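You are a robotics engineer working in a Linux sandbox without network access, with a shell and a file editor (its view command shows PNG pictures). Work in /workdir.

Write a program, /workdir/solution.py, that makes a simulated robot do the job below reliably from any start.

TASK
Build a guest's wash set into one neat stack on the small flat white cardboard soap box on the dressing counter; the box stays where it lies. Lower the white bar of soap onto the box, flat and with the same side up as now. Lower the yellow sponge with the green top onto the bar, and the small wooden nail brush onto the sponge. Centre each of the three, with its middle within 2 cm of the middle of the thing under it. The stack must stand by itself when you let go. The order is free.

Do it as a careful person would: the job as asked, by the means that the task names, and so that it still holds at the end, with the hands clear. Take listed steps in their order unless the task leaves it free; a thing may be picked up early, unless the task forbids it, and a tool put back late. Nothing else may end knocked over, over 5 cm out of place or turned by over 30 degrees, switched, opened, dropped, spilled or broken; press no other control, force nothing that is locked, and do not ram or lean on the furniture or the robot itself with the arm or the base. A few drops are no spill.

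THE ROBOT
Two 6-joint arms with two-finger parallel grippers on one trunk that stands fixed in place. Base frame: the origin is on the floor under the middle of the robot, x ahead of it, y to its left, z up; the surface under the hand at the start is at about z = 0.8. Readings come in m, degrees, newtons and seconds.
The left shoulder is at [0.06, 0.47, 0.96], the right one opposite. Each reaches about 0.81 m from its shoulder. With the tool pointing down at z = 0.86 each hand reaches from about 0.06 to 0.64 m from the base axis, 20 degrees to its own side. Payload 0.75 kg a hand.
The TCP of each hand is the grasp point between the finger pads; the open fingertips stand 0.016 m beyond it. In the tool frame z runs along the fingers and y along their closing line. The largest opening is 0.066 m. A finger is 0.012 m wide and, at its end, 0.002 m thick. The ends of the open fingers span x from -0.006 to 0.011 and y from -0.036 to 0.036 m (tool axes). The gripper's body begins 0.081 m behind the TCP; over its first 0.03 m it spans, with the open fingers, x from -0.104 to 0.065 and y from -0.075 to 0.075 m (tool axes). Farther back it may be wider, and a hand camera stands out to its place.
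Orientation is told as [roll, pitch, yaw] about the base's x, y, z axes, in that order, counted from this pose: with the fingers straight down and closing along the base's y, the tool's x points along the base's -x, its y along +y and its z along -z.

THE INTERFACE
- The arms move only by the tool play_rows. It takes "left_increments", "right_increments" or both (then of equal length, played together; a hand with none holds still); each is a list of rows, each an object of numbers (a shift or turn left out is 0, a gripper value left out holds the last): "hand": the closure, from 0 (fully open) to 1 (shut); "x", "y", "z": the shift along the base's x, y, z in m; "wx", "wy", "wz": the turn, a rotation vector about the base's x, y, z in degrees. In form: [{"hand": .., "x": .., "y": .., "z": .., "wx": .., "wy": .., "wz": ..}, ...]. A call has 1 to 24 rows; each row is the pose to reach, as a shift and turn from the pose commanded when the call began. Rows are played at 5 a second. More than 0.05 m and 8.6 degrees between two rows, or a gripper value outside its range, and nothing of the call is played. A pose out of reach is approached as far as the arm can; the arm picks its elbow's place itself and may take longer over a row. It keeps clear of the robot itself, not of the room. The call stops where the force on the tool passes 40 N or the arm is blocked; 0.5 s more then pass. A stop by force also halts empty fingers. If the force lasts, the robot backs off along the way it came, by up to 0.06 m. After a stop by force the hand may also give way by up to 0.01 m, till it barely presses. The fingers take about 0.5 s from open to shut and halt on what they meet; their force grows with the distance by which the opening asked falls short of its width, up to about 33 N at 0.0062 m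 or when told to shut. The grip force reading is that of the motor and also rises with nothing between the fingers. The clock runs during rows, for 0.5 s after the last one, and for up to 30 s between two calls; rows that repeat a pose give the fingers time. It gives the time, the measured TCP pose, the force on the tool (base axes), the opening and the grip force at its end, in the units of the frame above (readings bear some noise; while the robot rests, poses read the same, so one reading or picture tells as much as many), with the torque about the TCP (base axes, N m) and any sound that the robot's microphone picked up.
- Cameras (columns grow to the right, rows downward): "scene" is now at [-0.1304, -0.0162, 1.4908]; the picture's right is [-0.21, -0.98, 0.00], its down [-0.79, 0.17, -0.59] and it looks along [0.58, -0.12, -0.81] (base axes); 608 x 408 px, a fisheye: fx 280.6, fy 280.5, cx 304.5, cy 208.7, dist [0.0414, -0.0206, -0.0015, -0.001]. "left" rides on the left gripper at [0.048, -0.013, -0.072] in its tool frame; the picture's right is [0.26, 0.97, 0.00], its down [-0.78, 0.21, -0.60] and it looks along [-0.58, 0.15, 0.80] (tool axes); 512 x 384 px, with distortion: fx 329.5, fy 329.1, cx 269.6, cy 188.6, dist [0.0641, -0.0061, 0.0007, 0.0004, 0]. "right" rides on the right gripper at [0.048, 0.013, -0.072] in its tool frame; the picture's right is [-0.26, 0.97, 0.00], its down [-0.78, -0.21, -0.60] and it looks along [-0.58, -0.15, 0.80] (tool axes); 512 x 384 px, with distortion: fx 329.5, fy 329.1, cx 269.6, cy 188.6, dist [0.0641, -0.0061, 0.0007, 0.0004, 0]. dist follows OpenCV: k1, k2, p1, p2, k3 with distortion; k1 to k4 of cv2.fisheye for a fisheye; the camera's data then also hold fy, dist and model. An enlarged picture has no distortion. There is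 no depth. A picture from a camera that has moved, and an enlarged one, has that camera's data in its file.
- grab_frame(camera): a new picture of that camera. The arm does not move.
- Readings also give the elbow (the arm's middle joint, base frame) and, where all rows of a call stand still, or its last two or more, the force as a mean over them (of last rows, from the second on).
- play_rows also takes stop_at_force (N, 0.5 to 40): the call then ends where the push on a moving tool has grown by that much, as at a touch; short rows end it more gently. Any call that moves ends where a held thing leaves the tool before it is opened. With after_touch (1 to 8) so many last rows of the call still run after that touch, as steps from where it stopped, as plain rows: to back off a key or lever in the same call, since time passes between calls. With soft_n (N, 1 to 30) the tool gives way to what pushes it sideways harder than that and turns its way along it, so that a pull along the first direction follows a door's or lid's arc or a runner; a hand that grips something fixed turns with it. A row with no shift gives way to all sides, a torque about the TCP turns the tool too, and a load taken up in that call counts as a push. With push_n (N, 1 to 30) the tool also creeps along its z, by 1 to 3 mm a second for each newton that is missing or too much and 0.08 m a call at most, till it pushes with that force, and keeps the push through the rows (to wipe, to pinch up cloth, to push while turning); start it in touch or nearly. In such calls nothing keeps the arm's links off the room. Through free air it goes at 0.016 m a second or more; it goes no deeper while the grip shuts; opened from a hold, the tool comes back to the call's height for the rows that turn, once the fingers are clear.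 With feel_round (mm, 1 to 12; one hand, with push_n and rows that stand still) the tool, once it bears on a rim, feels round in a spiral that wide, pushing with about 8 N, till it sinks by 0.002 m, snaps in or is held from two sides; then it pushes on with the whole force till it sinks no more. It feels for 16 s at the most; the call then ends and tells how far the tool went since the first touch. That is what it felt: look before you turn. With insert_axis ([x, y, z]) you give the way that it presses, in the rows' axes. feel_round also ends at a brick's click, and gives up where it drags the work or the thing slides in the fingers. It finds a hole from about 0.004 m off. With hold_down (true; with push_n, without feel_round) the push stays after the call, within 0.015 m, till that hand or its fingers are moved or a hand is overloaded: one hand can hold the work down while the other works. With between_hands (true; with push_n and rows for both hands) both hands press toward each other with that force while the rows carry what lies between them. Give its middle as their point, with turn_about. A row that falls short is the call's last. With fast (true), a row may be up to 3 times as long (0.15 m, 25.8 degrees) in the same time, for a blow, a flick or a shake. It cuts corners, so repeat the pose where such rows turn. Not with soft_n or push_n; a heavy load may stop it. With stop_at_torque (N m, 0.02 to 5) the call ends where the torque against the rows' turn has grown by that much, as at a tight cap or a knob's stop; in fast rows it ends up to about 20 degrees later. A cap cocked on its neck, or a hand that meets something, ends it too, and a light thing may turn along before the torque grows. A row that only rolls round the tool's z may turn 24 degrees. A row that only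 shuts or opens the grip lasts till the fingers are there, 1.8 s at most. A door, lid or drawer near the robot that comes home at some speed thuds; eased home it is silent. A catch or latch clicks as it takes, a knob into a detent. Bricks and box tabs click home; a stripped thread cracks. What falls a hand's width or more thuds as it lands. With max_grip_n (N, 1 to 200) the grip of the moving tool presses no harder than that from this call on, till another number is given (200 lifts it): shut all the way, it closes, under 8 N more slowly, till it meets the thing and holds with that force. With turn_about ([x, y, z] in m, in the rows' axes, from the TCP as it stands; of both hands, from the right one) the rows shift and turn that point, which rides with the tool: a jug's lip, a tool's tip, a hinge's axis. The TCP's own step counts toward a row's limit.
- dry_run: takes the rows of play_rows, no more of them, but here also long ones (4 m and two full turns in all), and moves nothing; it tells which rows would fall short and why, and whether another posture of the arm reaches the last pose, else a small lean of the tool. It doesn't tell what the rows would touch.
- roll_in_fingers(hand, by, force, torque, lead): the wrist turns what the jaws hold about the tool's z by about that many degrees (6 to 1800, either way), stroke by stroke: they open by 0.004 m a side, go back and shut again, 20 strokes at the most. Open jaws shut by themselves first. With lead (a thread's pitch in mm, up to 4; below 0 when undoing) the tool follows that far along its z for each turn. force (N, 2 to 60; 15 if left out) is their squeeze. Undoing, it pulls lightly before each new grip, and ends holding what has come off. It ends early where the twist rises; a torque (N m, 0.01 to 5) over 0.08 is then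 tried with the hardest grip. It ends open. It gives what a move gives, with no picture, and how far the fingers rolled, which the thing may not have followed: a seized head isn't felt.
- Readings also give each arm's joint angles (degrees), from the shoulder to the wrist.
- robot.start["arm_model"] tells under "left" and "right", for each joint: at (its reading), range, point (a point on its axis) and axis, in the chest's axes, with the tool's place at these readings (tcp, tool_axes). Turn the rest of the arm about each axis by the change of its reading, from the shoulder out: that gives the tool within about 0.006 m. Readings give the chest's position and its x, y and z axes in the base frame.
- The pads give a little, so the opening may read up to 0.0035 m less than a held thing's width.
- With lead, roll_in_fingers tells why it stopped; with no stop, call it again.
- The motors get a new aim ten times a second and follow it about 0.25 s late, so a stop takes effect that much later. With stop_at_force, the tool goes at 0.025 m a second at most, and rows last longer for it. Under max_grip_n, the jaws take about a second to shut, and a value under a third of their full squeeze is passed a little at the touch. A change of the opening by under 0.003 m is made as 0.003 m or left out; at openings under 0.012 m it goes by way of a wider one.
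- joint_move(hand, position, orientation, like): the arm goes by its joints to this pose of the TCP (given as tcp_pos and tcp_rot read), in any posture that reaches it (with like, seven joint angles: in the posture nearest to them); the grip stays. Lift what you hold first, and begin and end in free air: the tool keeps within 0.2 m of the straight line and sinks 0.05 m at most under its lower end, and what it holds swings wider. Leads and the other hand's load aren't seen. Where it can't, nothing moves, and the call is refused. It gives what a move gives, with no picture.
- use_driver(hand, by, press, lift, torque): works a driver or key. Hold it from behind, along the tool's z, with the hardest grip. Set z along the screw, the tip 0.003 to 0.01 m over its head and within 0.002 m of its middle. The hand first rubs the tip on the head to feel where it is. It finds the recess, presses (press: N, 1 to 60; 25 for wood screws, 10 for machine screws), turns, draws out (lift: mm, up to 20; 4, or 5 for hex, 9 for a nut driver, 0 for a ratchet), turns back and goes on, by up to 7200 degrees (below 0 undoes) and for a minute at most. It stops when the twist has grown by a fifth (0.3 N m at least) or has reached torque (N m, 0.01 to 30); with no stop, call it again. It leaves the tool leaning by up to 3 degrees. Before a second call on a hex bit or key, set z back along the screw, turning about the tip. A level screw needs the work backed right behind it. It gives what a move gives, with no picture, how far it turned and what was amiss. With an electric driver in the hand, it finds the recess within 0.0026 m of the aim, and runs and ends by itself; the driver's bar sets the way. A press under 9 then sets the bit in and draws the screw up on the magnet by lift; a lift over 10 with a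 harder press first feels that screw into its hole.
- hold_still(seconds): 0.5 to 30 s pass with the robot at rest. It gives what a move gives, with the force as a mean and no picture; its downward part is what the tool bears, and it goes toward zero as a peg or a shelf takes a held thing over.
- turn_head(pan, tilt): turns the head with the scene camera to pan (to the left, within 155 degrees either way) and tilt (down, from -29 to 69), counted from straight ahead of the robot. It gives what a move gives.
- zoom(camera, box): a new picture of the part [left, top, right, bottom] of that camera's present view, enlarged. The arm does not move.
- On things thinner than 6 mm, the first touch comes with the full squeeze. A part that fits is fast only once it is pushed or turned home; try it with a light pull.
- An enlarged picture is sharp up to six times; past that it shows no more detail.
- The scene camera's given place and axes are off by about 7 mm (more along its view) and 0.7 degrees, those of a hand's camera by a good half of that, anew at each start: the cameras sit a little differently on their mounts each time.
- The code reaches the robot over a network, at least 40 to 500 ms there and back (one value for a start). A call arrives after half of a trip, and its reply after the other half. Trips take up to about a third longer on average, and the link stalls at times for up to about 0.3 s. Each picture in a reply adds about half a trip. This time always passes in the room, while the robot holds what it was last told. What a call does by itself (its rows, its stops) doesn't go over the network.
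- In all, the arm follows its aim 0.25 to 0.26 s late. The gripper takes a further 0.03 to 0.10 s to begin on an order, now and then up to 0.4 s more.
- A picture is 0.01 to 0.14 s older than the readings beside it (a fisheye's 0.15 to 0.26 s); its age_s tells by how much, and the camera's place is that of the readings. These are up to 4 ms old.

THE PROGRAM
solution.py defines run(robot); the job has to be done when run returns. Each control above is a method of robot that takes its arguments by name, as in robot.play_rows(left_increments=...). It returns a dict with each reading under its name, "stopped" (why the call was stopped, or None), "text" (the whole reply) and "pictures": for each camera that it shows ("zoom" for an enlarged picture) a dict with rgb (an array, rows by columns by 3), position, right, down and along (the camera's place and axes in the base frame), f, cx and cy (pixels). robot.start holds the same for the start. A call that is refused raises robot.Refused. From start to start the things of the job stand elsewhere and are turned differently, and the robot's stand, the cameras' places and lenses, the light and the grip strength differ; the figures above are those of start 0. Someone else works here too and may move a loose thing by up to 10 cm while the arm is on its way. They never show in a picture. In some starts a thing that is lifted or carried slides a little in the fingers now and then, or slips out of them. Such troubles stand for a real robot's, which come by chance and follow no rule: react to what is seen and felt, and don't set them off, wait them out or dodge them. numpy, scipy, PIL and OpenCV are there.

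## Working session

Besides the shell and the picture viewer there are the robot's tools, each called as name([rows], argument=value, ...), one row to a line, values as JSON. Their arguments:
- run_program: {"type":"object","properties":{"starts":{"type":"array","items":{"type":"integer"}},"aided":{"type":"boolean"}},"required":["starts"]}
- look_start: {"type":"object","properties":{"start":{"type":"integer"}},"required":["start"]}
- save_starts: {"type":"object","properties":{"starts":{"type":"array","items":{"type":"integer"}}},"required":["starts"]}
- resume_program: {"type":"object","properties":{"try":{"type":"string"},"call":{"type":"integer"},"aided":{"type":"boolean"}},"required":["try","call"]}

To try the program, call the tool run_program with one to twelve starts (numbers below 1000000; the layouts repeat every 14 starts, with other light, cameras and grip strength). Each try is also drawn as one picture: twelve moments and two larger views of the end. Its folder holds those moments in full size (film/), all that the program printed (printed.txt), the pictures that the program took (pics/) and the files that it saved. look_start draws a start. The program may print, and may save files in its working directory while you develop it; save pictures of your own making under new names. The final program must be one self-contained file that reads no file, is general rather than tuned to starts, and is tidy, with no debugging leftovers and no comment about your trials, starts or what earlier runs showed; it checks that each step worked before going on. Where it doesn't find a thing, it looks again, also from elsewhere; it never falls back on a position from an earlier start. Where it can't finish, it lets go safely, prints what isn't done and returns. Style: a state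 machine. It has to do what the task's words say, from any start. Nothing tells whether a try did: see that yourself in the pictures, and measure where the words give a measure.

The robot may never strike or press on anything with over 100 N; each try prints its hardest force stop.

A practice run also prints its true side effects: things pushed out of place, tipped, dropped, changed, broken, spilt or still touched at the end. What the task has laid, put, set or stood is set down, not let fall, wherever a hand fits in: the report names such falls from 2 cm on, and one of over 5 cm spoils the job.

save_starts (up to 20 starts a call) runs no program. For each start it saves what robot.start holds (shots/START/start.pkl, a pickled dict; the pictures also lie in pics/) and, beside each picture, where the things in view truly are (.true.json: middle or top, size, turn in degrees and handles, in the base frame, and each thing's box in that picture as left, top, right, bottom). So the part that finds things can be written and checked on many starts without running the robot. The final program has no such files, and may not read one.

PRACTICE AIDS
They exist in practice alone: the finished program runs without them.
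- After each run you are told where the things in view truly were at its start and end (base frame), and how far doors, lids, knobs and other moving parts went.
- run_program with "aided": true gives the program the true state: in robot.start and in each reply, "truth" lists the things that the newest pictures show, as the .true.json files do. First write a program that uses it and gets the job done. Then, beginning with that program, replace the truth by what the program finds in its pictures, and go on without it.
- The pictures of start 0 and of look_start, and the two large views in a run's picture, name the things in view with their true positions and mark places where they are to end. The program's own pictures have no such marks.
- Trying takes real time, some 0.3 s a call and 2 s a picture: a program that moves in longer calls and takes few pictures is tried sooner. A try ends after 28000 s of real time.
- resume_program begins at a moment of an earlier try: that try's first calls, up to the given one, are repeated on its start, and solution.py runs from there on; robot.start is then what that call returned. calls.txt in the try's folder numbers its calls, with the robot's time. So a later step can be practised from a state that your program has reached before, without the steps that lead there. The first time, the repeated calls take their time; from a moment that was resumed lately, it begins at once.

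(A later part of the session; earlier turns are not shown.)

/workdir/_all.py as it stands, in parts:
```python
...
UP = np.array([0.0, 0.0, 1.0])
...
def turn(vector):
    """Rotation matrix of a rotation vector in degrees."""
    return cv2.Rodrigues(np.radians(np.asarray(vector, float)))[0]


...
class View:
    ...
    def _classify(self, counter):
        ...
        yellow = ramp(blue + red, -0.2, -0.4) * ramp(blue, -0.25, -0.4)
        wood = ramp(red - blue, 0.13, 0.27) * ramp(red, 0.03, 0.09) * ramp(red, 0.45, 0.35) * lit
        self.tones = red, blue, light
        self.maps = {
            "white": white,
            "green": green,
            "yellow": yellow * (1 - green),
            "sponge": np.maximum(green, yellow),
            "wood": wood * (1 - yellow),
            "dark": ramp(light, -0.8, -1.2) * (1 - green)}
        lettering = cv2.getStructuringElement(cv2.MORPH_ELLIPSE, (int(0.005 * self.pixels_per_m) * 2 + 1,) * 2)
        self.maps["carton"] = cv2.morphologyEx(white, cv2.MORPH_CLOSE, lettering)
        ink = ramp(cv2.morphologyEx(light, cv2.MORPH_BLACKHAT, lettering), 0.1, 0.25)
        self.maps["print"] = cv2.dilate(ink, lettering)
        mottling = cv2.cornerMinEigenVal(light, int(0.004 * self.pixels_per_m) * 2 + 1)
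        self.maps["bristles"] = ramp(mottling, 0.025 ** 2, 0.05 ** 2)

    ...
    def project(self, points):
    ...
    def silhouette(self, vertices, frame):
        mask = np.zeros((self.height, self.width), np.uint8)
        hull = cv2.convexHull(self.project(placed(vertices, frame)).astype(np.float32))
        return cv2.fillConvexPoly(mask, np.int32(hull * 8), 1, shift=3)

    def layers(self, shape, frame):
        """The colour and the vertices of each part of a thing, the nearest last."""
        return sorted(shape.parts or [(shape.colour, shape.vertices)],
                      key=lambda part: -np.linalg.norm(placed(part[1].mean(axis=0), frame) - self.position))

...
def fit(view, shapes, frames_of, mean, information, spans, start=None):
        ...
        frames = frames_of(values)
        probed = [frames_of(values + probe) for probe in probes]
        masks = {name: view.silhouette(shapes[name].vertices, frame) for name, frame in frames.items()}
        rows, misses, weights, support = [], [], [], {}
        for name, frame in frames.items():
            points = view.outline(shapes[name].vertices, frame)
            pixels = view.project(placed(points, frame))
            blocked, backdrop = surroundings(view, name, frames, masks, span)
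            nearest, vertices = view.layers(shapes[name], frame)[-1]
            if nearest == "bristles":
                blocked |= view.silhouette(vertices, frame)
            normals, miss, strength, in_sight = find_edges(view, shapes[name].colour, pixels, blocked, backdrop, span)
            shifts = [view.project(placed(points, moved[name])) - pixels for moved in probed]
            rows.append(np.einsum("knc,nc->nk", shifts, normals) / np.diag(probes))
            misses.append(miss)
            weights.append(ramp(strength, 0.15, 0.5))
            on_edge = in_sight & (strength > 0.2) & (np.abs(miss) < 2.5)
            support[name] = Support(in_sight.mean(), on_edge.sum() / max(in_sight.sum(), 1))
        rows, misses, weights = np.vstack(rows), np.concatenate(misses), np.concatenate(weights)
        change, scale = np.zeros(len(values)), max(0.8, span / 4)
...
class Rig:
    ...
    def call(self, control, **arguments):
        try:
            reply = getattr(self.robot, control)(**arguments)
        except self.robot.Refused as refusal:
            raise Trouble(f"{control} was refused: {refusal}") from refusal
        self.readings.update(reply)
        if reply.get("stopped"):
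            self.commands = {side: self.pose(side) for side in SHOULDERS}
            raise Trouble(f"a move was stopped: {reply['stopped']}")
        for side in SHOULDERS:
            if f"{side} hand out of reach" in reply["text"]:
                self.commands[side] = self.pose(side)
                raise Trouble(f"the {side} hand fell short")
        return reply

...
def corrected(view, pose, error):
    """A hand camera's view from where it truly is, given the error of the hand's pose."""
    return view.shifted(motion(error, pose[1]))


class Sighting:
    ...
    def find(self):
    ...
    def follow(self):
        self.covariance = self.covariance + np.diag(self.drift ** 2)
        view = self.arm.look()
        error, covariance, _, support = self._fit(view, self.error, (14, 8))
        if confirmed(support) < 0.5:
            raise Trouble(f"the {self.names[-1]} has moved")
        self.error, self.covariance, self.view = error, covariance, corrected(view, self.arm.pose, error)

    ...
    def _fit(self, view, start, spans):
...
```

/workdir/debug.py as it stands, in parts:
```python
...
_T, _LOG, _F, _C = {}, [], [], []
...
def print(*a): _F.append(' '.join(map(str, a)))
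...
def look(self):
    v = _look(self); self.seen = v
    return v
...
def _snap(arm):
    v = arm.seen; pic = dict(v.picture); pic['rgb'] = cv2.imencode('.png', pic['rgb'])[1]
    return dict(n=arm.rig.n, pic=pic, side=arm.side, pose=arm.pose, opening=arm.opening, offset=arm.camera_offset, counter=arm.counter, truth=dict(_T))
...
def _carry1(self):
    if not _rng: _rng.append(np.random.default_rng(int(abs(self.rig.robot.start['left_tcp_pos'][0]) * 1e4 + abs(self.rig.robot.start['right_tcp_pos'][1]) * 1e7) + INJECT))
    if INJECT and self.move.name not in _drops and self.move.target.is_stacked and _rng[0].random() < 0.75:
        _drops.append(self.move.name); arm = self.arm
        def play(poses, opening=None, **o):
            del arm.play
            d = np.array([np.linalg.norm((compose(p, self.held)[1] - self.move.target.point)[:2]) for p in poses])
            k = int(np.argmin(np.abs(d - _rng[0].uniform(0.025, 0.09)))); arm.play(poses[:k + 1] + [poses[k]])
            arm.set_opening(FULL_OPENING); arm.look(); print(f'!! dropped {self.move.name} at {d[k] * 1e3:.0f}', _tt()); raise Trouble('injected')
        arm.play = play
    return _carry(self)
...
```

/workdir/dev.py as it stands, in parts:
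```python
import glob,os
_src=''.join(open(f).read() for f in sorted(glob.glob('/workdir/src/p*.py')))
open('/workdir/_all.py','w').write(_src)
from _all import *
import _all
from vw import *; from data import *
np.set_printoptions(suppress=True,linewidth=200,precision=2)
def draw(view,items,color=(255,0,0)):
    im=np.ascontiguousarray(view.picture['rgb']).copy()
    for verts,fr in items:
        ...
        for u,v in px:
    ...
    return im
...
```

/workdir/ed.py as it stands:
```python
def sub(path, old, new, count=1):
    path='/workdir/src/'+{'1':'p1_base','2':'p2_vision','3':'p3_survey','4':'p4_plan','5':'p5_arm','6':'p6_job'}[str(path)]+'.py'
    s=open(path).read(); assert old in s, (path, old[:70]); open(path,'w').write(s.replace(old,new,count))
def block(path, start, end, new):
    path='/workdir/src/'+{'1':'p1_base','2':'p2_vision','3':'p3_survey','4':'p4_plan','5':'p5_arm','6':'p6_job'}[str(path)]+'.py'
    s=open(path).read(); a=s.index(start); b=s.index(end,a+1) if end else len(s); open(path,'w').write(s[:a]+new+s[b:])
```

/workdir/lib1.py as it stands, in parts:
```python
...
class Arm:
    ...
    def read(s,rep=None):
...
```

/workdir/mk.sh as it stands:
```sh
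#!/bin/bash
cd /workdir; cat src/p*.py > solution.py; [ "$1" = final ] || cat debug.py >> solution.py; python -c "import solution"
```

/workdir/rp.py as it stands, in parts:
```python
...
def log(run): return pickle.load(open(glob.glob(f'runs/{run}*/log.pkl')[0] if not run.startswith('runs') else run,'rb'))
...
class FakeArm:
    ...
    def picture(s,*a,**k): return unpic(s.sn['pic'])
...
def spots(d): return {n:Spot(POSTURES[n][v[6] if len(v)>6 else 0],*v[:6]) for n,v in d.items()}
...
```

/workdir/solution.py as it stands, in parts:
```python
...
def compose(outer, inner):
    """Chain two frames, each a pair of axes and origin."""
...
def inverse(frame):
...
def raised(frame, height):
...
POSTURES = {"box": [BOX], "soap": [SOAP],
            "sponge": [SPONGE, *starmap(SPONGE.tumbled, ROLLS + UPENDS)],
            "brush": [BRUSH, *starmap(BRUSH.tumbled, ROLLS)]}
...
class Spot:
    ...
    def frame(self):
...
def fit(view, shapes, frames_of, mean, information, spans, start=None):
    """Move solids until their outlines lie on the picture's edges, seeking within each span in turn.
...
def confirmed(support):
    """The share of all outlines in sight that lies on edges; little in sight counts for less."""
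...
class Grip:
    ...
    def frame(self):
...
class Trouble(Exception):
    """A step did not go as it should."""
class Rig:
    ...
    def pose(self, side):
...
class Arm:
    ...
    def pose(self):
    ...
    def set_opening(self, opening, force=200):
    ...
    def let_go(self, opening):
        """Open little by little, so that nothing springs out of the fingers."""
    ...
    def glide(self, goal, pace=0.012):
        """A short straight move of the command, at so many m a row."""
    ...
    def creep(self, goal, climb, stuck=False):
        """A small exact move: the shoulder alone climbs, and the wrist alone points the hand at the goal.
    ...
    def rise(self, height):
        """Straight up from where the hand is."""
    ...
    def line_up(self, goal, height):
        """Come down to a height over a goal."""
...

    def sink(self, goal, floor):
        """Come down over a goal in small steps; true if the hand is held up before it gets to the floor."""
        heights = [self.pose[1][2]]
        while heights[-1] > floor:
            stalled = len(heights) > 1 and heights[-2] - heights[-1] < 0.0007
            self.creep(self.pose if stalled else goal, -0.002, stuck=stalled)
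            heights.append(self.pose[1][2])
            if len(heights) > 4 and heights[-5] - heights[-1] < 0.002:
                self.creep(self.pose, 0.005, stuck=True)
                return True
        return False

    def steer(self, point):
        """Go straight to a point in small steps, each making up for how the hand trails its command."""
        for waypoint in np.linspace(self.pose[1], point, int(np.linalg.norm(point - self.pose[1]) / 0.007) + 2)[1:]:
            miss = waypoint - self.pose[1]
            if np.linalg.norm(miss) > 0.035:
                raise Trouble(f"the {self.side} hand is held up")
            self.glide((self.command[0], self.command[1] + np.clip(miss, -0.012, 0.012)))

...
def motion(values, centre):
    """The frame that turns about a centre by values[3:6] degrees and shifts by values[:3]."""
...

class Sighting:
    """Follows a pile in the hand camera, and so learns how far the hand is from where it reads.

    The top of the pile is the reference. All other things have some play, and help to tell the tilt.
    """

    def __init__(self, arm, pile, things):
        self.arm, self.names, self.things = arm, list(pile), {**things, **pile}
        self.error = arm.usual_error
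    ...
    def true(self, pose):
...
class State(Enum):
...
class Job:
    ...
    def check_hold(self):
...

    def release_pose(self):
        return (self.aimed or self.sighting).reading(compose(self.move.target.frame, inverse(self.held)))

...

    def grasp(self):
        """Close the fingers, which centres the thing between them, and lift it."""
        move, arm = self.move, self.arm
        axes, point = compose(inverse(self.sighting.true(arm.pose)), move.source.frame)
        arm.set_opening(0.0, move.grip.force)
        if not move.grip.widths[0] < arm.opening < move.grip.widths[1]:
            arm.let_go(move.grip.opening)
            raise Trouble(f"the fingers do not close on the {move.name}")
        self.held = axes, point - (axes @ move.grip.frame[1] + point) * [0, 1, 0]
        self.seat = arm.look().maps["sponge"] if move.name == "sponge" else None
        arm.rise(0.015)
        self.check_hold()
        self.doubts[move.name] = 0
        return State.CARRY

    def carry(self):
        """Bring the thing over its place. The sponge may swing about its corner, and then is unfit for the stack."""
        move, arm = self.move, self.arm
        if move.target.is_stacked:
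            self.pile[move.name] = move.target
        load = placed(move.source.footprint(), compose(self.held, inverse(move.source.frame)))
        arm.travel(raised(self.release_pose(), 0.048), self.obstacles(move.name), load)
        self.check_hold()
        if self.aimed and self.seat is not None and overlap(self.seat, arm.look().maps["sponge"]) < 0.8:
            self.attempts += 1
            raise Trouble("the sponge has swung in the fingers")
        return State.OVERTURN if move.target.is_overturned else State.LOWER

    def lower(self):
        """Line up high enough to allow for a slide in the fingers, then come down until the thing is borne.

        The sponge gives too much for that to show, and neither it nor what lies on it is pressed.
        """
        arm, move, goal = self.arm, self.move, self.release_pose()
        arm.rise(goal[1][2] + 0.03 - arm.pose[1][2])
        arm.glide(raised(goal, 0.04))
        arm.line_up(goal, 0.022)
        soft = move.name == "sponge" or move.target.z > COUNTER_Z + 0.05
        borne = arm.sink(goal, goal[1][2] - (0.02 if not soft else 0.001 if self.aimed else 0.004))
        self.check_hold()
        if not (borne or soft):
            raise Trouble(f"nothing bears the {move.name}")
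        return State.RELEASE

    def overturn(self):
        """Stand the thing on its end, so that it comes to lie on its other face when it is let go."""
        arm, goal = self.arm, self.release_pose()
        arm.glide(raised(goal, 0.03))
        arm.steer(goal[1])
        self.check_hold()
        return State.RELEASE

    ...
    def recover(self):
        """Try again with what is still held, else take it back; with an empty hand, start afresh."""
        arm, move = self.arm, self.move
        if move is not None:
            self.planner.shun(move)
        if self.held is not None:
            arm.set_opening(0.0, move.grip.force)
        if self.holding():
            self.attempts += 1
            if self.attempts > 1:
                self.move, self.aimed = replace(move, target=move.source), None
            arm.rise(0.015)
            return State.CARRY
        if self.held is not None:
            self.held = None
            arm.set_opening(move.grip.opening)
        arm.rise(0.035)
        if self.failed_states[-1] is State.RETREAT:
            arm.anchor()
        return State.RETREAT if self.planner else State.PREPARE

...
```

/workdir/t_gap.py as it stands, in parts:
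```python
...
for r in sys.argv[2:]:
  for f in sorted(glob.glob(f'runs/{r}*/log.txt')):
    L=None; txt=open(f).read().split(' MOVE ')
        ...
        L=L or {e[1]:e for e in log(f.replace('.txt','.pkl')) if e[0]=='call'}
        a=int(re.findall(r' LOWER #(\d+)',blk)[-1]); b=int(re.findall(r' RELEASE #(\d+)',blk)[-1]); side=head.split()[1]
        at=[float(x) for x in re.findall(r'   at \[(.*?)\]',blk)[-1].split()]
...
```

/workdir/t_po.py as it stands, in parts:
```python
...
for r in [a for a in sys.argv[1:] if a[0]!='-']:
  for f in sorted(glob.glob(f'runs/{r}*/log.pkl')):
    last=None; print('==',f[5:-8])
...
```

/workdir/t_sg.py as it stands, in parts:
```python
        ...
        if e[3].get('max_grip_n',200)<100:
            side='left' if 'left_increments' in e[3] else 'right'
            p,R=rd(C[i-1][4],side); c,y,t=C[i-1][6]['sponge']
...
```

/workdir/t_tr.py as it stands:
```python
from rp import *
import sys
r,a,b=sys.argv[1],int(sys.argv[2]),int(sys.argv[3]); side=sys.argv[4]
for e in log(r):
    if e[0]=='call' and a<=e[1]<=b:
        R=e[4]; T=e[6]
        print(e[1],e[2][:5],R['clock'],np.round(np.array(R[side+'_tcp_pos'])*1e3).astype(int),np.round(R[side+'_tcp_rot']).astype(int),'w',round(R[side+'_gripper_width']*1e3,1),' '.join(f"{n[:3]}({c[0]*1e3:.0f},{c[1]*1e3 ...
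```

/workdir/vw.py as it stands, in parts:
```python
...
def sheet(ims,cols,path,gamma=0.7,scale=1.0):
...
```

```bash
cd /workdir && python t_seat4.py sponge; python t_gap.py sponge 016 | cut -d' ' -f1,5-; sed -n '/MOVE sponge/,/SURVEY/p' runs/024_start42/log.txt | grep -v "^   #" | head -22 | cut -c1-120
```

```text
016_start28 |[ 2 -1 -5] a-6 c0.5 >[ 0 -2 -4] a-7 c0.4
016_start29 |[ 2 1 -3] a-4 c0.6 >[ 2 2 -3] a-3 c0.7
016_start30 |[ 0 1 -2] a-4 c0.6 >[ 1 -1 -2] a-4 c0.7
016_start31 |[ 2 0 -5] a-3 c0.5 >[ 4 -2 -7] a-3 c0.5 |[-7 1 -2] a-0 c0.2 >[-7 0 -3] a2 c0.2
017_start32 |[ 2 -1 -3] a-2 c0.8 >[ 3 -1 -3] a-1 c0.7
017_start33 
017_start34 |[-1 1 -3] a2 c0.4 >[-1 1 -3] a1 c0.3
017_start35 |[ 2 1 -2] a-2 c0.8 >[1 1 0] a-1 c0.9
017_start36 |[-1 1 -1] a-2 c0.6 |[-10 1 7] a3 c0.6 >[-10 1 7] a2 c0.6
017_start37 |[ 1 1 -1] a-1 c0.6 >[ 1 1 -2] a-1 c0.6
017_start38 |[-1 0 1] a-2 c0.5 >[ 0 1 -1] a-2 c0.6
017_start39 |[-5 0 -6] a-1 c0.5 >[-7 0 -5] a-3 c0.5
016_start28 12 gap at goal 0.1 at -1.0 final 1.0 tilt +6 0 moved 0
016_start29 12 gap at goal 2.8 at -3.7 final 0.0 tilt +3 0 moved 0
016_start30 12 gap at goal 1.3 at -1.6 final 0.0 tilt +2 0 moved 0
016_start31 12 gap at goal 1.9 at -1.3 final 1.0 tilt +3 0 moved 0
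 MOVE sponge left 45 13 c1 (370,211,800,y0) (491,171,864,y-103)
 AIM #93 t 131.5
 APPROACH #108 t 154.1
 GRASP #129 t 181.5
   hand grasp #135 [0.6 1.  6.8] yaw 1 tilt +9 w 0.0283
 CARRY #135 t 192.1
   overlap 0.42
CARRY: the sponge has swung in the fingers
 RECOVER #139 t 202.3
 CARRY #144 t 210.3
   hand carry #146 [-5.  -1.1 22.6] yaw -5 tilt +29 w 0.0174
 LOWER #146 t 219.0
 RELEASE #161 t 237.0
   at [ 0.6 -0.8 -4.5] [-0.6 -0.2 -2.2]
   hand down #161 [ 6.8 -0.5 -4. ] yaw -2 tilt +1 w 0.0174
   before soap(3,2,32,y0,t0)
 RETREAT #168 t 252.0
 SURVEY #170 t 257.8
 MOVE sponge left 45 13 c1 (376,217,800,y-3) (491,171,864,y-103)
 AIM #172 t 259.1
 APPROACH #188 t 292.6
 GRASP #213 t 323.2
```

```bash
cd /workdir && cat > t_rel.py <<'E'
from rp import *
import sys,glob,re
for r in sys.argv[1:]:
  for f in sorted(glob.glob(f'runs/{r}*/log.txt')):
    L={e[1]:e for e in log(f.replace('.txt','.pkl')) if e[0]=='call'}; print(f[5:-8])
    for blk in open(f).read().split(' MOVE ')[1:]:
        head=blk.split('\n')[0]; name=head.split()[0].split('-')[0]
        if name=='soap' or ',800,' in head.split(') (')[-1] or ' RELEASE' not in blk: continue
        a=int(re.findall(r' LOWER #(\d+)',blk)[-1]); b=int(re.findall(r' RELEASE #(\d+)',blk)[-1]); c=int(re.findall(r' SURVEY #(\d+)',blk)[-1])
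        def st(n):
            T=L[n][6]; F=turn(UP*L[a][6]['soap'][1]); o=T['soap'][0]
            g=lambda k:((T[k][0]-o)@F*1e3)
            return f"s({g('sponge')[0]:.0f},{g('sponge')[1]:.0f},{T['sponge'][2]})"+(f"b({g('brush')[0]:.0f},{g('brush')[1]:.0f},{g('brush')[2]:.0f},{T['brush'][2]})" if name=='brush' else '')+(f"T{T['soap'][2]}" if T['soap'][2]>1 else '')
        print('  ',name[:3],st(min(a+4,b)),'> down',st(b),'> open',st(b+1),'> end',st(c))
E
python t_rel.py 017 024
```

```text
017_start32
   spo s(-2,2,+4) > down s(-2,2,+3) > open s(-3,7,+5) > end s(-3,7,+5)
   bru s(-3,7,+5)b(-1,3,75,3) > down s(-4,6,+2)b(-1,3,61,3) > open s(-2,7,+4)b(5,7,63,8) > end s(-1,6,+4)b(4,6,63,8)
017_start33
017_start34
   spo s(1,-3,+2)T11 > down s(1,-2,+2)T11 > open s(-2,-7,+6)T11 > end s(-2,-7,+6)T11
   bru s(-6,-3,+1)b(-2,-8,64,4) > down s(-6,-2,+1)b(-4,-9,62,4) > open s(-5,-3,+0)b(-3,-10,64,1) > end s(-5,-3,+0)b(-3,-10,64,1)
017_start35
   spo s(-4,1,+1) > down s(-5,2,+1) > open s(-5,6,+5) > end s(-5,6,+5)
   bru s(-5,6,+5)b(-6,6,72,1) > down s(-3,1,+1)b(-6,6,61,2)T3 > open s(-3,2,+3)b(-8,10,63,6) > end s(-3,3,+4)b(-8,13,62,11)
017_start36
   spo s(0,0,+1) > down s(0,1,+1) > open s(-1,0,+0) > end s(-1,0,+0)
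   bru s(-1,0,+0)b(-1,1,69,5) > down s(-1,-1,+0)b(-2,2,61,6)T4 > open s(-2,-1,+1)b(-2,6,63,2) > end s(-2,1,+5)b(-1,12,62,11)
017_start37
   spo s(0,0,+1) > down s(-0,-1,+1) > open s(1,-0,+1) > end s(1,-0,+1)
   bru s(1,-0,+1)b(2,-2,67,3) > down s(1,-1,+1)b(2,-2,62,5) > open s(1,-1,+0)b(2,-6,64,1) > end s(1,-1,+0)b(2,-6,64,1)
017_start38
   spo s(-1,-3,+5) > down s(-2,-3,+4) > open s(-2,-4,+0) > end s(-2,-4,+0)
   bru s(-2,-4,+0)b(-2,-1,69,3) > down s(-4,-3,+2)b(-4,-0,61,3) > open s(-4,-3,+0)b(-1,-1,63,1) > end s(-4,-3,+0)b(-1,-2,64,1)
017_start39
   spo s(4,6,+6) > down s(4,5,+1) > open s(6,10,+4) > end s(6,10,+4)
   bru s(6,10,+4)b(8,2,69,2) > down s(5,12,+1)b(8,3,61,3) > open s(5,11,+4)b(6,7,63,8) > end s(5,11,+5)b(5,8,63,10)
024_start40
   spo s(-1,0,+7) > down s(0,0,+5) > open s(-1,0,+1) > end s(-1,0,+1)
   bru s(-1,0,+1)b(-0,2,81,4) > down s(-1,0,+1)b(-2,3,80,4) > open s(-2,2,+3)b(-4,6,63,7) > end s(-3,3,+4)b(-5,10,63,11)
024_start41
   spo s(2,1,+2) > down s(2,2,+1) > open s(1,8,+5) > end s(1,8,+5)
   bru s(1,8,+5)b(1,1,84,4) > down s(24,-3,+1)b(-11,12,57,2)T11 > open s(20,5,+1)b(-142,88,-32,180) > end s(21,8,+5)b(-142,88,-32,180)
   spo s(1,5,+5) > down s(2,5,+2) > open s(2,10,+5) > end s(2,10,+5)
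   bru s(2,10,+5)b(0,5,75,173) > down s(2,10,+5)b(0,5,74,172) > open s(-0,10,+4)b(-4,5,64,171) > end s(-0,10,+4)b(-4,5,64,171)
   spo s(2,2,+5) > down s(2,1,+4) > open s(4,6,+4) > end s(4,6,+4)
   bru s(4,6,+4)b(4,-1,83,177) > down s(4,6,+4)b(5,1,82,176) > open s(6,7,+3)b(9,4,63,173) > end s(6,7,+3)b(9,4,63,173)
024_start42
   spo s(-17,-124,+13) > down s(-17,-124,+1) > open s(-19,-122,+0) > end s(-19,-122,+0)
   spo s(-2,-3,+3) > down s(-1,-2,+4) > open s(-0,-2,+0) > end s(-0,-2,+0)
   bru s(-0,-2,+0)b(-0,1,83,1) > down s(0,-1,+2)b(-0,2,61,3) > open s(0,-1,+1)b(-1,3,63,5) > end s(0,-1,+1)b(-1,3,63,5)
024_start43
   spo s(2,-3,+1)T11 > down s(2,-3,+2)T9 > open s(0,-7,+5)T11 > end s(0,-7,+5)T11
   bru s(0,-7,+5)b(-2,2,78,2)T11 > down s(1,-6,+-1)b(-2,4,60,4)T11 > open s(2,-6,+0)b(-2,6,63,2)T8 > end s(3,-2,+6)b(-0,14,62,12)
024_start44
   spo s(3,0,+1) > down s(2,-1,+1) > open s(1,1,+0) > end s(1,1,+0)
   bru s(1,1,+0)b(4,-2,78,2) > down s(-0,-1,+1)b(3,-3,62,3)T3 > open s(2,-1,+1)b(7,-2,63,2) > end s(2,-1,+1)b(7,-2,63,2)
024_start45
   spo s(-3,2,+1) > down s(-2,1,+1) > open s(-2,-0,+0) > end s(-2,-0,+0)
   bru s(-2,-0,+0)b(-3,-7,80,1) > down s(-6,12,+1)b(1,-9,61,2) > open s(-8,14,+1)b(3,-12,64,0) > end s(22,-54,+16)b(26,-121,-31,90)T11
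   spo s(3,-4,+13)T11 > down s(5,-5,+4)T11 > open s(6,-13,+5)T11 > end s(6,-13,+5)T11
   bru s(6,-13,+5)b(4,-7,81,91)T11 > down s(7,-14,+1)b(6,-6,57,92)T11 > open s(8,-11,+3)b(12,-6,62,82)T7 > end s(8,-9,+1)b(11,-1,64,88)
024_start46
   spo s(-1,2,+5) > down s(-1,2,+4) > open s(-1,6,+5) > end s(-1,6,+5)
   bru s(-1,6,+5)b(-3,4,84,1) > down s(-1,6,+5)b(-3,4,85,1) > open s(-1,8,+4)b(-2,9,63,9) > end s(-1,8,+5)b(-3,10,63,11)
024_start47
   spo s(6,-1,+2) > down s(6,-0,+3) > open s(6,3,+3) > end s(6,3,+3)
   bru s(6,3,+3)b(7,0,71,5) > down s(8,2,+3)b(5,1,61,4) > open s(7,2,+3)b(0,2,63,6) > end s(7,2,+3)b(0,2,63,6)
```

```bash
cd /workdir && for f in runs/02[0-4]*/log.txt; do awk '/^ MOVE/{m=$2; s=$3; h=$4} /hand grasp/{if (m ~ /sponge/) printf "%s%s:%s,%s ", substr(s,1,1), h, $NF, $(NF-2)}' $f; done; echo; python t_tr.py 024_start42 126 135 left sponge | cut -c1-110; sed -n '/APPROACH #108/,/GRASP/p' runs/024_start42/log.txt | cut -c1-100; python t_v.py 024_start42:111,117,129
```

```text
l45:0.0337,+13 l45:0.0379,+2 l45:0.0378,+2 l45:0.0359,+9 l-45:0.0403,+2 l45:0.0405,+4 l45:0.0389,+1 l-45:0.036,+3 l-45:0.031,+15 l-45:0.036,+5 l-45:0.0362,+6 l-45:0.0386,+3 l45:0.0283,+9 l45:0.039,+1 l-45:0.0378,+3 l-45:0.0375,+4 l45:0.035,+3 l-45:0.0366,+2 r45:0.031,+12 l-45:0.0264,+8 l45:0.0374,+2 l45:0.0284,+8 l-45:0.0366,+2 
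126 play_ 179.7 [324 197 832] [  -3   12 -133] w 66.0 spo(364,212,816,y180,t+0) 
127 grab_ 179.7 [324 197 832] [  -3   12 -133] w 66.0 spo(364,212,816,y180,t+0) 
128 play_ 181.5 [325 194 826] [  -2   11 -133] w 66.0 spo(364,212,816,y180,t+0) 
129 grab_ 181.5 [325 194 826] [  -2   11 -133] w 66.0 spo(364,212,816,y180,t+0) 
130 play_ 185.5 [325 193 825] [  -2   11 -133] w 35.9 spo(364,212,816,y-2,t+0) 
131 grab_ 185.5 [325 193 825] [  -2   11 -133] w 35.9 spo(364,212,816,y-2,t+0) 
132 play_ 187.3 [324 194 825] [  -2   11 -133] w 35.9 spo(364,212,816,y-2,t+0) 
133 play_ 188.7 [325 193 827] [  -2   12 -133] w 35.9 spo(365,212,817,y-1,t+1) 
134 play_ 190.7 [325 192 835] [  -2   11 -133] w 32.2 spo(367,212,821,y-178,t+6) 
135 play_ 192.1 [325 193 842] [  -2   11 -133] w 28.3 spo(366,212,826,y-179,t+9) 
 APPROACH #108 t 154.1
   #113 sponge [1.0, 0.73] t [14.  -8.4  6.3] w [ 0.4 -0.7 -1.5] z 921
   #115 sponge [1.0] t [12.7 -8.2  6.3] w [ 0.5 -1.1 -1.6] z 910
   #117 sponge [1.0] t [10.7 -8.9  5.7] w [ 0.4 -1.6 -1.8] z 892
   #119 sponge [1.0] t [ 9.4 -6.5  4.6] w [ 0.4 -1.6 -1.6] z 872
   #121 sponge [1.0] t [ 9.  -6.6  4.5] w [ 0.4 -1.6 -1.6] z 862
   #123 sponge [1.0] t [ 8.8 -6.8  4. ] w [ 0.4 -1.6 -1.7] z 854
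   #125 sponge [1.0] t [ 8.3 -6.6  3.7] w [ 0.4 -1.6 -1.8] z 842
   #127 sponge [1.0] t [ 8.3 -6.6  3.9] w [ 0.4 -1.6 -1.8] z 832
   #129 sponge [1.0] t [ 7.9 -6.4  4. ] w [ 0.4 -1.6 -1.8] z 826
 GRASP #129 t 181.5
```

View /workdir/v/a.png

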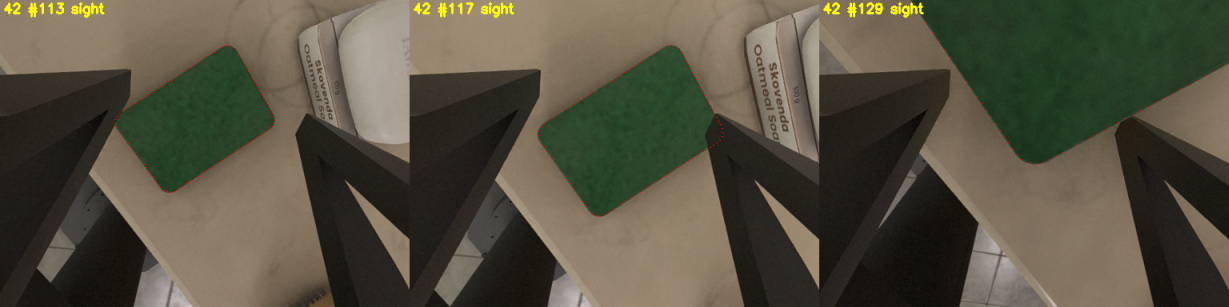

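```bash
cd /workdir && python - <<'E'
from rp import *
L=[e for e in log('024_start40') if e[0]=='call']
for i,e in enumerate(L):
    if 'out of reach' in e[4]['text']:
        for p in L[i-2:i+1]:
            r=p[4]; print(p[1],p[2],np.round(np.array(r['left_tcp_pos'])*1e3),r['left_tcp_rot'],r['left_joint angles'],len(p[3].get('left_increments',[])))
        print(re.sub(r'\s+',' ',e[4]['text'])[:330] if (re:=__import__('re')) else '')
E
grep -n "MOVE brush" runs/024_start40/log.txt
```

```text
219 play_rows [506. 170. 978.] [1.4, 34.9, 57.8] [21.9, 43.9, 0.0, 44.6, 34.4, 98.4, 82.3] 4
220 grab_frame [506. 170. 978.] [1.4, 34.9, 57.8] [21.9, 43.9, 0.0, 44.6, 34.4, 98.4, 82.3] 0
221 play_rows [530. 171. 979.] [1.6, 34.9, 56.6] [21.0, 57.7, 0.0, 18.3, 36.1, 110.2, 88.0] 4
clock: 298.4 left_tcp_pos: [0.5305, 0.171, 0.979] left_tcp_rot: [1.6, 34.9, 56.6] left_ft_force: [-20.0, 6.8, -2.7] left_moment: [0.0, -0.23, 0.15] left_gripper_width: 0.0659 left_grip_force: 0.0 left_joint angles: [21.0, 57.7, 0.0, 18.3, 36.1, 110.2, 88.0] left_elbow: [0.3261, 0.368, 1.07] left hand out of reach, approached as 
275 play_rows [413. -61. 840.] [3.4, 32.5, 92.8] [49.6, 51.2, 0.0, 57.1, 28.9, 50.7, 127.0] 3
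276 play_rows [345. 104. 927.] [0.1, 35.8, -19.1] [45.6, 49.1, 0.0, 45.1, 17.1, 117.6, 30.1] 18
277 play_rows [359. 126. 955.] [-0.2, 35.1, -30.7] [45.3, 49.3, 0.0, 39.2, 10.4, 125.3, 18.0] 16
clock: 376.0 left_tcp_pos: [0.3591, 0.1256, 0.955] left_tcp_rot: [-0.2, 35.1, -30.7] left_ft_force: [-19.1, 18.3, -7.9] left_moment: [-0.25, -0.19, 0.11] left_gripper_width: 0.0348 left_grip_force: 33.3 left_joint angles: [45.3, 49.3, 0.0, 39.2, 10.4, 125.3, 18.0] left_elbow: [0.2472, 0.2812, 1.111] left hand out of reach, appro
71: MOVE brush right 0 20 c6 (403,-73,800,y-1) (385,-70,800,y90)
96: MOVE brush left 0 35 c4 (388,-67,800,y92) (506,169,896,y57)
106: MOVE brush left 0 35 c5 (388,-67,800,y93) (506,169,896,y-124)
```

```bash
cd /workdir && cat > /tmp/e.py <<'E'
from ed import *
block(5,"    def sink(self","    def steer(",'''    def sink(self, goal, floor):
        """Come down over a goal in small steps; true if the hand is held up before it gets to the floor.

        Until the shoulder has begun to move, its friction may hold the hand for many steps.
        """
        heights = [self.pose[1][2]]
        while heights[-1] > floor:
            stalled = len(heights) > 1 and heights[-2] - heights[-1] < 0.0007
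            self.creep(self.pose if stalled else goal, -0.002, stuck=stalled)
            heights.append(self.pose[1][2])
            patience = 4 if heights[0] - heights[-1] > 0.003 else 13
            if len(heights) > patience and heights[-1 - patience] - heights[-1] < 0.002:
                self.creep(self.pose, 0.005, stuck=True)
                return True
        return False

''')
sub(5,'''class Sighting:''','''def reseated(arm, shape, held):
    """A held thing's frame in the tool's, shifted by as much as the hand camera shows it to have slid."""
    def seat(values):
        return compose(motion(values, np.zeros(3)), held)

    values, _, support = fit(arm.look(), {"held": shape}, lambda trial: {"held": compose(arm.pose, seat(trial))},
                             np.zeros(6), np.diag(np.power([0.008, 0.001, 0.008, 2, 6, 2], -2.0)),
                             (40, 24, 14, 8, 5, 3))
    return (held[0], seat(values)[1]) if confirmed(support) > 0.5 else held


class Sighting:''')
block(6,"    def grasp(self):","    def carry(self):",'''    def grasp(self):
        """Close the fingers, which centres the thing between them, and lift it; put it back if it slides."""
        move, arm, start = self.move, self.arm, self.arm.pose
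        axes, point = compose(inverse(self.sighting.true(start)), move.source.frame)
        arm.set_opening(0.0, move.grip.force)
        width = arm.opening
        if not move.grip.widths[0] < width < move.grip.widths[1]:
            arm.let_go(move.grip.opening)
            raise Trouble(f"the fingers do not close on the {move.name}")
        self.held, self.doubts[move.name] = (axes, point - (axes @ move.grip.frame[1] + point) * [0, 1, 0]), 0
        self.seat = arm.look().maps["sponge"] if move.name == "sponge" else None
        arm.rise(0.015)
        self.check_hold()
        if width - arm.opening > 0.003 * (1 + self.failed_states.count(State.GRASP)):
            arm.sink(start, start[1][2])
            self.let_go()
            raise Trouble(f"the {move.name} slides in the fingers")
        return State.CARRY

''')
block(6,"    def lower(self):","    def overturn(self):",'''    def lower(self):
        """Allow for a slide in the fingers, line up, and come down until the thing is borne.

        Pressed onto the soap, the sponge would squeeze out sideways, so there the height alone counts.
        """
        arm, move = self.arm, self.move
        if move.name != "sponge":
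            self.held = reseated(arm, move.source.shape, self.held)
        goal = self.release_pose()
        arm.rise(goal[1][2] + 0.03 - arm.pose[1][2])
        arm.glide(raised(goal, 0.045))
        arm.line_up(goal, 0.022)
        if move.name == "sponge":
            arm.sink(goal, goal[1][2] - (0.001 if self.aimed else 0.004))
        elif move.name == "brush" and self.aimed:
            arm.sink(goal, goal[1][2] + 0.005)
        elif not arm.sink(goal, goal[1][2] - 0.02):
            raise Trouble(f"nothing bears the {move.name}")
        self.check_hold()
        return State.RELEASE

''')
sub(6,'''    def release_pose(self):''','''    def let_go(self):
        self.arm.let_go(self.move.grip.opening)
        self.held = None

    def release_pose(self):''')
sub(6,'''        arm.let_go(move.grip.opening)
        self.held = None
        self.things[move.name] = move.target''','''        self.let_go()
        self.things[move.name] = move.target''')
sub(6,'''        if not move.grip.widths[0] < width < move.grip.widths[1]:
            arm.let_go(move.grip.opening)
''','''        if not move.grip.widths[0] < width < move.grip.widths[1]:
            self.let_go()
''')
sub(6,'''        if self.held is not None:
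            self.held = None
            arm.set_opening(move.grip.opening)
''','''        if self.held is not None:
            self.let_go()
''')
sub(6,"raised(self.release_pose(), 0.048)","raised(self.release_pose(), 0.055)")
E
python /tmp/e.py; cat >> debug.py <<'E'
_reseated = reseated
def reseated(arm, shape, held):
    r = _reseated(arm, shape, held); print('   reseat', r is not held, arm.pose[0] @ (r[1] - held[1]) * 1e3)
    _LOG.append(('pic', _snap(arm), next(n for n in POSTURES if shape in POSTURES[n]), r, 'reseat')); return r
E
./mk.sh; sed -n '/def let_go(self, opening)/,/^$/p' solution.py
```

```text
    def let_go(self, opening):
        """Open little by little, so that nothing springs out of the fingers."""
        steps = np.arange(opening, self.opening, -0.004)[::-1]
        self.rig.call("play_rows", **{f"{self.side}_increments": [
            {"hand": closure(step)} for step in [*steps, opening, opening]]})
```

```bash
cd /workdir && sed -n '/MOVE brush-p1/,$p' runs/024_start41/log.txt | head -12 | cut -c1-110; grep -n -A7 "MOVE soap left 0 0" runs/024_start41/log.txt | cut -c1-110 | head -22; grep -A3 "MOVE soap-SHOVE" runs/024_start41/log.txt | cut -c1-110 | head -8
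```

```text
 MOVE brush-p1 left 0 10 c7 (424,17,800,y60) (497,189,896,y100)
 AIM #297 t 405.1
   #299 sponge [0.64, 0.64, 0.33] t [4.7 3.2 0.5] w [ 2.7 -2.5  1.7] z 980
   #301 sponge [0.67] t [4.9 3.3 0.4] w [ 3.  -2.2  1.7] z 980
   #303 sponge [0.65] t [4.8 4.2 0.4] w [ 3.1 -1.7  1.6] z 950
   #305 sponge [0.69] t [5.3 4.4 1.4] w [ 3.1 -1.7  1.5] z 944
   #307 sponge [0.61] t [5.3 4.5 1.7] w [ 3.1 -1.7  1.2] z 936
 APPROACH #313 t 438.8
   #316 brush [0.57, 0.57] t [ 1.5 -4.6  1. ] w [ 3.8 -2.4 -4. ] z 903
   #318 brush [0.6] t [ 0.9 -2.2  0.2] w [ 4.6 -2.9 -4.5] z 879
   #320 brush [0.55] t [ 0.2 -0.4 -2.5] w [ 4.9 -2.9 -4.5] z 862
   #322 brush [0.4] t [ 0.2 -0.4 -2.5] w [ 4.9 -2.9 -4.5] z 863
202: MOVE soap left 0 0 c32 (535,181,800,y101) (484,146,834,y-84)
203- AIM #472 t 687.4
204-   #475 box [0.69, 0.3, 0.31] t [ 7.5  6.5 -0. ] w [-0.4 -1.8  1.8] z 926
205-   #477 box [0.68] t [7.1 7.3 0.4] w [-0.9 -2.1  2.1] z 921
206-   #479 box [0.7] t [6.9 7.2 0.2] w [-1.1 -1.8  1.9] z 889
207-   #481 box [0.65] t [ 7.   7.  -0.7] w [-1.1 -1.8  1.8] z 884
208-   #483 box [0.7] t [ 6.7  7.1 -1.2] w [-1.1 -1.8  1.8] z 880
209- APPROACH #489 t 721.4
--
219: MOVE soap left 0 0 c33 (535,181,800,y101) (484,146,834,y-84)
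220- AIM #503 t 744.6
221-   #506 box [0.72, 0.47, 0.39] t [8.2 9.8 0.6] w [-2.  -1.5  2.1] z 926
222-   #508 box [0.68] t [8.5 9.2 1. ] w [-2.1 -1.3  2.1] z 919
223-   #510 box [0.66] t [7.1 8.2 0.8] w [-2.1 -1.3  2.1] z 888
224-   #512 box [0.63] t [ 7.4  8.3 -0.4] w [-2.1 -1.3  2. ] z 882
225-   #514 box [0.68] t [ 7.   8.6 -0.8] w [-2.1 -1.3  2. ] z 879
226- APPROACH #520 t 770.5
 MOVE soap-SHOVE left 0 20 c27 (535,181,800,y101) (520,260,800,y101)
 SHOVE #535 t 795.1
   #539 box [0.81] t [0. 0. 0.] w [-2.1 -1.3  0. ] z 937
SHOVE: the box is not where it was
--
 MOVE soap-SHOVE left 0 20 c28 (535,181,800,y101) (520,260,800,y101)
 SHOVE #550 t 822.1
   #554 box [0.77] t [0. 0. 0.] w [-2.1 -1.3  0. ] z 938
```

```bash
cd /workdir && sed -n '209,214p' runs/024_start41/log.txt | cut -c1-110; grep "seen" runs/024_start41/log.txt | sed -n '9,10p' | cut -c1-260; python t_v.py 024_start41:316,322,475,493,497,539
```

```text
 APPROACH #489 t 721.4
   #493 soap [0.53] t [ 36.6  24.9 -11.4] w [-0.2 -2.3  3.8] z 926
   #495 soap [0.41] t [ 36.6  24.9 -11.4] w [-0.2 -2.3  3.8] z 898
APPROACH: the soap has moved
 RECOVER #495 t 731.9
 RETREAT #499 t 737.9
   seen box(484,146,800,y-84,p0) soap(535,181,800,y101,p0) sponge(372,217,800,y83,p0) brush(363,52,800,y56,p1) | true soap(495,157,849,y96,t0) box(478,134,817,y95,t0) sponge(370,205,816,y-98,t+0) brush(361,41,817,y57,t180)
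   seen box(484,146,800,y-84,p0) soap(535,181,800,y101,p0) sponge(372,217,800,y83,p0) brush(363,52,800,y56,p1) | true soap(495,157,849,y96,t0) box(478,134,817,y95,t0) sponge(370,205,816,y-98,t+0) brush(361,41,817,y57,t180)
```

View /workdir/v/a.png

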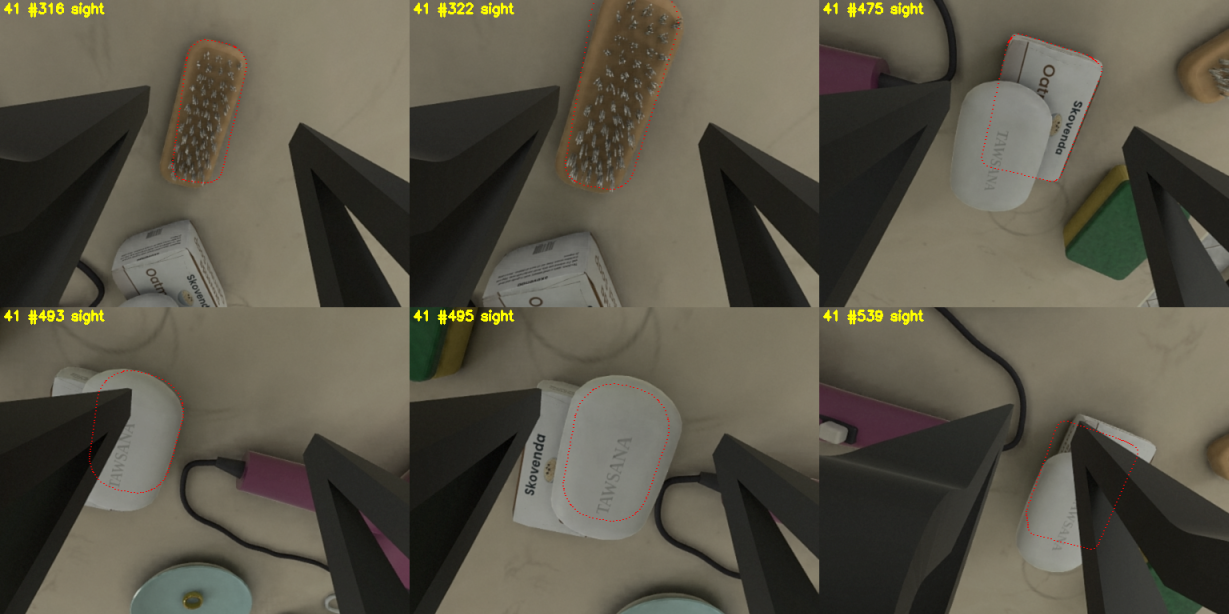

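```bash
cd /workdir && cat > t_b.py <<'E'
from rp import *
import sys
ims=[]
for a in sys.argv[1:]:
    r,ns=a.split(':'); L=log(r)
    for n in map(int,ns.split(',')):
        e=min([e for e in L if e[0]=='sight'],key=lambda e:abs(e[1]['n']-n))
        ar=FakeArm(e[1]); v=ar.look(); s=spots(e[2])['brush']
        ar.tilt=np.zeros(2); ar.tilt_spread=2; ar.usual_error=e[5]
        S=Sighting(ar,{'brush':s},spots(e[3])); S.covariance=np.diag(np.square([.01,.01,.005,1,1,3]))
        err,_,pile,sup=S._fit(v,e[5],(24,14,8)); print(n,(err-e[5])[:3]*1e3,sup)
        w=corrected(v,ar.pose,err)
        im=draw(w,[(s.shape.vertices,s.frame)]); im2=draw(w,[(s.shape.parts[0][1],s.frame)],(0,0,255)); m=(im2!=w.picture['rgb']).any(2); im[m]=im2[m]
        c=w.project(s.point).astype(int); x0=int(np.clip(c[0]-100,0,312)); y0=int(np.clip(c[1]-140,0,104))
        cut=lambda i:cv2.resize(np.ascontiguousarray(i[y0:y0+280,x0:x0+200]),None,fx=1.5,fy=1.5,interpolation=cv2.INTER_NEAREST)
        ims+=[cut(im),cut(np.uint8(np.dstack([v.maps['wood']]*3)*255))]
sheet(ims,4,'v/a.png',gamma=0.7,scale=1)
E
python t_b.py 024_start41:316,320
```

```text
316 [-0.29 -0.45  0.3 ] {'brush': Support(in_sight=np.float64(0.5888888888888889), confirmed=np.float64(0.6037735849056604))}
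320 [-1.17  0.38 -8.97] {'brush': Support(in_sight=np.float64(0.5777777777777777), confirmed=np.float64(0.8461538461538461))}
```

View /workdir/v/a.png

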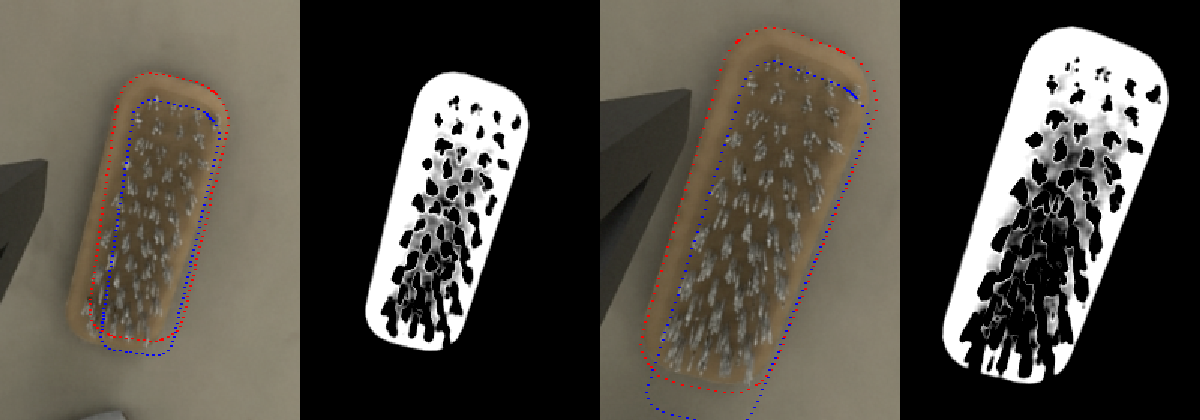

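```bash
cd /workdir && cat > t_b2.py <<'E'
from rp import *
import sys,glob
for r in sys.argv[1:]:
  for f in sorted(glob.glob(f'runs/{r}*/log.pkl')):
    out=[];S=None
    for e in log(f):
        if e[0]!='sight' or list(e[2])!=['brush'] or len(e[2]['brush'])<7 or e[2]['brush'][6]==0: continue
        ar=FakeArm(e[1]); s=spots(e[3])['brush']; ar.tilt=np.zeros(2); ar.tilt_spread=2; ar.usual_error=e[4][0]
        try:
            if e[4][3]=='find':
                S=Sighting(ar,{'brush':s},spots(e[3])); S.covariance=e[4][1]; out.append(f'\n  p{e[2]["brush"][6]} #{e[1]["n"]}'); S.find()
            elif S is not None:
                S.arm=ar; S.drift=e[4][2]; S.follow()
            else: continue
            c=confirmed(S._fit(ar.look(),S.error,(5,))[3]); out.append('%.2f(%.0f,%.0f,%.0f)'%(c,*S.error[:3]*1e3))
        except Trouble as t: out.append('FAIL'); S=None
    print(f[5:-8],' '.join(out))
E
python t_b2.py 024_start41 024_start45 | cut -c1-230
python - <<'E'
from ed import *
sub(2,'''        self.maps["carton"] = cv2.morphologyEx(white, cv2.MORPH_CLOSE, lettering)
''','''        self.maps["carton"] = cv2.morphologyEx(white, cv2.MORPH_CLOSE, lettering)
        self.maps["wood"] = cv2.morphologyEx(wood * (1 - yellow), cv2.MORPH_CLOSE, lettering)
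''')
sub(2,'''            "wood": wood * (1 - yellow),
''','')
sub(2,'''            nearest, vertices = view.layers(shapes[name], frame)[-1]
            if nearest == "bristles":
                blocked |= view.silhouette(vertices, frame)
''','')
E
python t_b2.py 024_start41 024_start45 | cut -c1-230
```

```text
024_start41 
  p1 #316 0.58(2,-5,1) 0.58(1,-2,0) 0.55(0,-0,-2) FAIL 
  p1 #352 0.52(2,-8,0) 0.68(1,-4,0) 0.61(-0,-3,-1) FAIL 
  p1 #773 1.00(2,-5,1) 1.00(1,-4,0) 1.00(0,-3,-1) 0.96(0,-1,-7) 0.89(0,-0,-11) 0.88(-0,0,-11) 0.85(-1,1,-11) 0.82(-1,2,-10) 0.82(-1,2,-9) 
  p1 #1029 1.00(-3,-2,-2) 1.00(-3,-1,-2) 1.00(-5,0,-4) 1.00(-4,-0,-5) 0.98(-4,-0,-4) 1.00(-4,0,-3) 1.00(-5,1,-2) 1.00(-5,1,-2) 0.92(-5,2,-3) 0.81(-4,1,-3)
024_start45 
  p3 #517 0.94(7,-27,-5) 1.00(5,-26,-3) 0.67(5,-24,-2) 
  p3 #694 0.99(-16,-7,2) 0.99(-16,-6,1) 0.99(-16,-6,0) 1.00(-15,-7,-1) 1.00(-14,-8,-2) 1.00(-13,-8,-2) 0.99(-13,-9,-1) 0.97(-13,-9,-0) 0.97(-13,-9,0)
024_start41 
  p1 #316 1.00(1,-0,-4) 1.00(1,2,-4) 0.99(-0,3,-4) 0.99(0,3,-4) 
  p1 #352 1.00(1,-3,-5) 1.00(1,1,-4) 0.99(0,2,-4) 0.99(0,2,-4) 
  p1 #773 0.99(3,-4,2) 0.98(2,-3,1) 0.98(1,-3,0) 0.97(0,-2,-1) 0.99(0,-2,-0) 1.00(0,-1,-1) 0.98(-1,-1,-1) 0.94(-1,-0,-1) 1.00(-2,0,-1) 
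  p1 #1029 0.99(-3,-2,-2) 1.00(-3,-1,-2) 0.99(-5,1,-3) 1.00(-4,1,-3) 1.00(-5,1,-3) 0.97(-5,1,-3) 1.00(-5,1,-3) 0.98(-5,2,-3) 1.00(-5,2,-3) 0.94(-4,2,-3)
024_start45 
  p3 #517 0.94(7,-27,-5) 1.00(5,-26,-3) 0.67(5,-24,-2) 
  p3 #694 0.99(-16,-7,2) 0.99(-16,-6,1) 0.99(-16,-6,0) 1.00(-15,-7,-1) 1.00(-14,-8,-2) 1.00(-13,-8,-2) 0.99(-13,-9,-1) 0.97(-13,-9,-0) 0.97(-13,-9,0)
```

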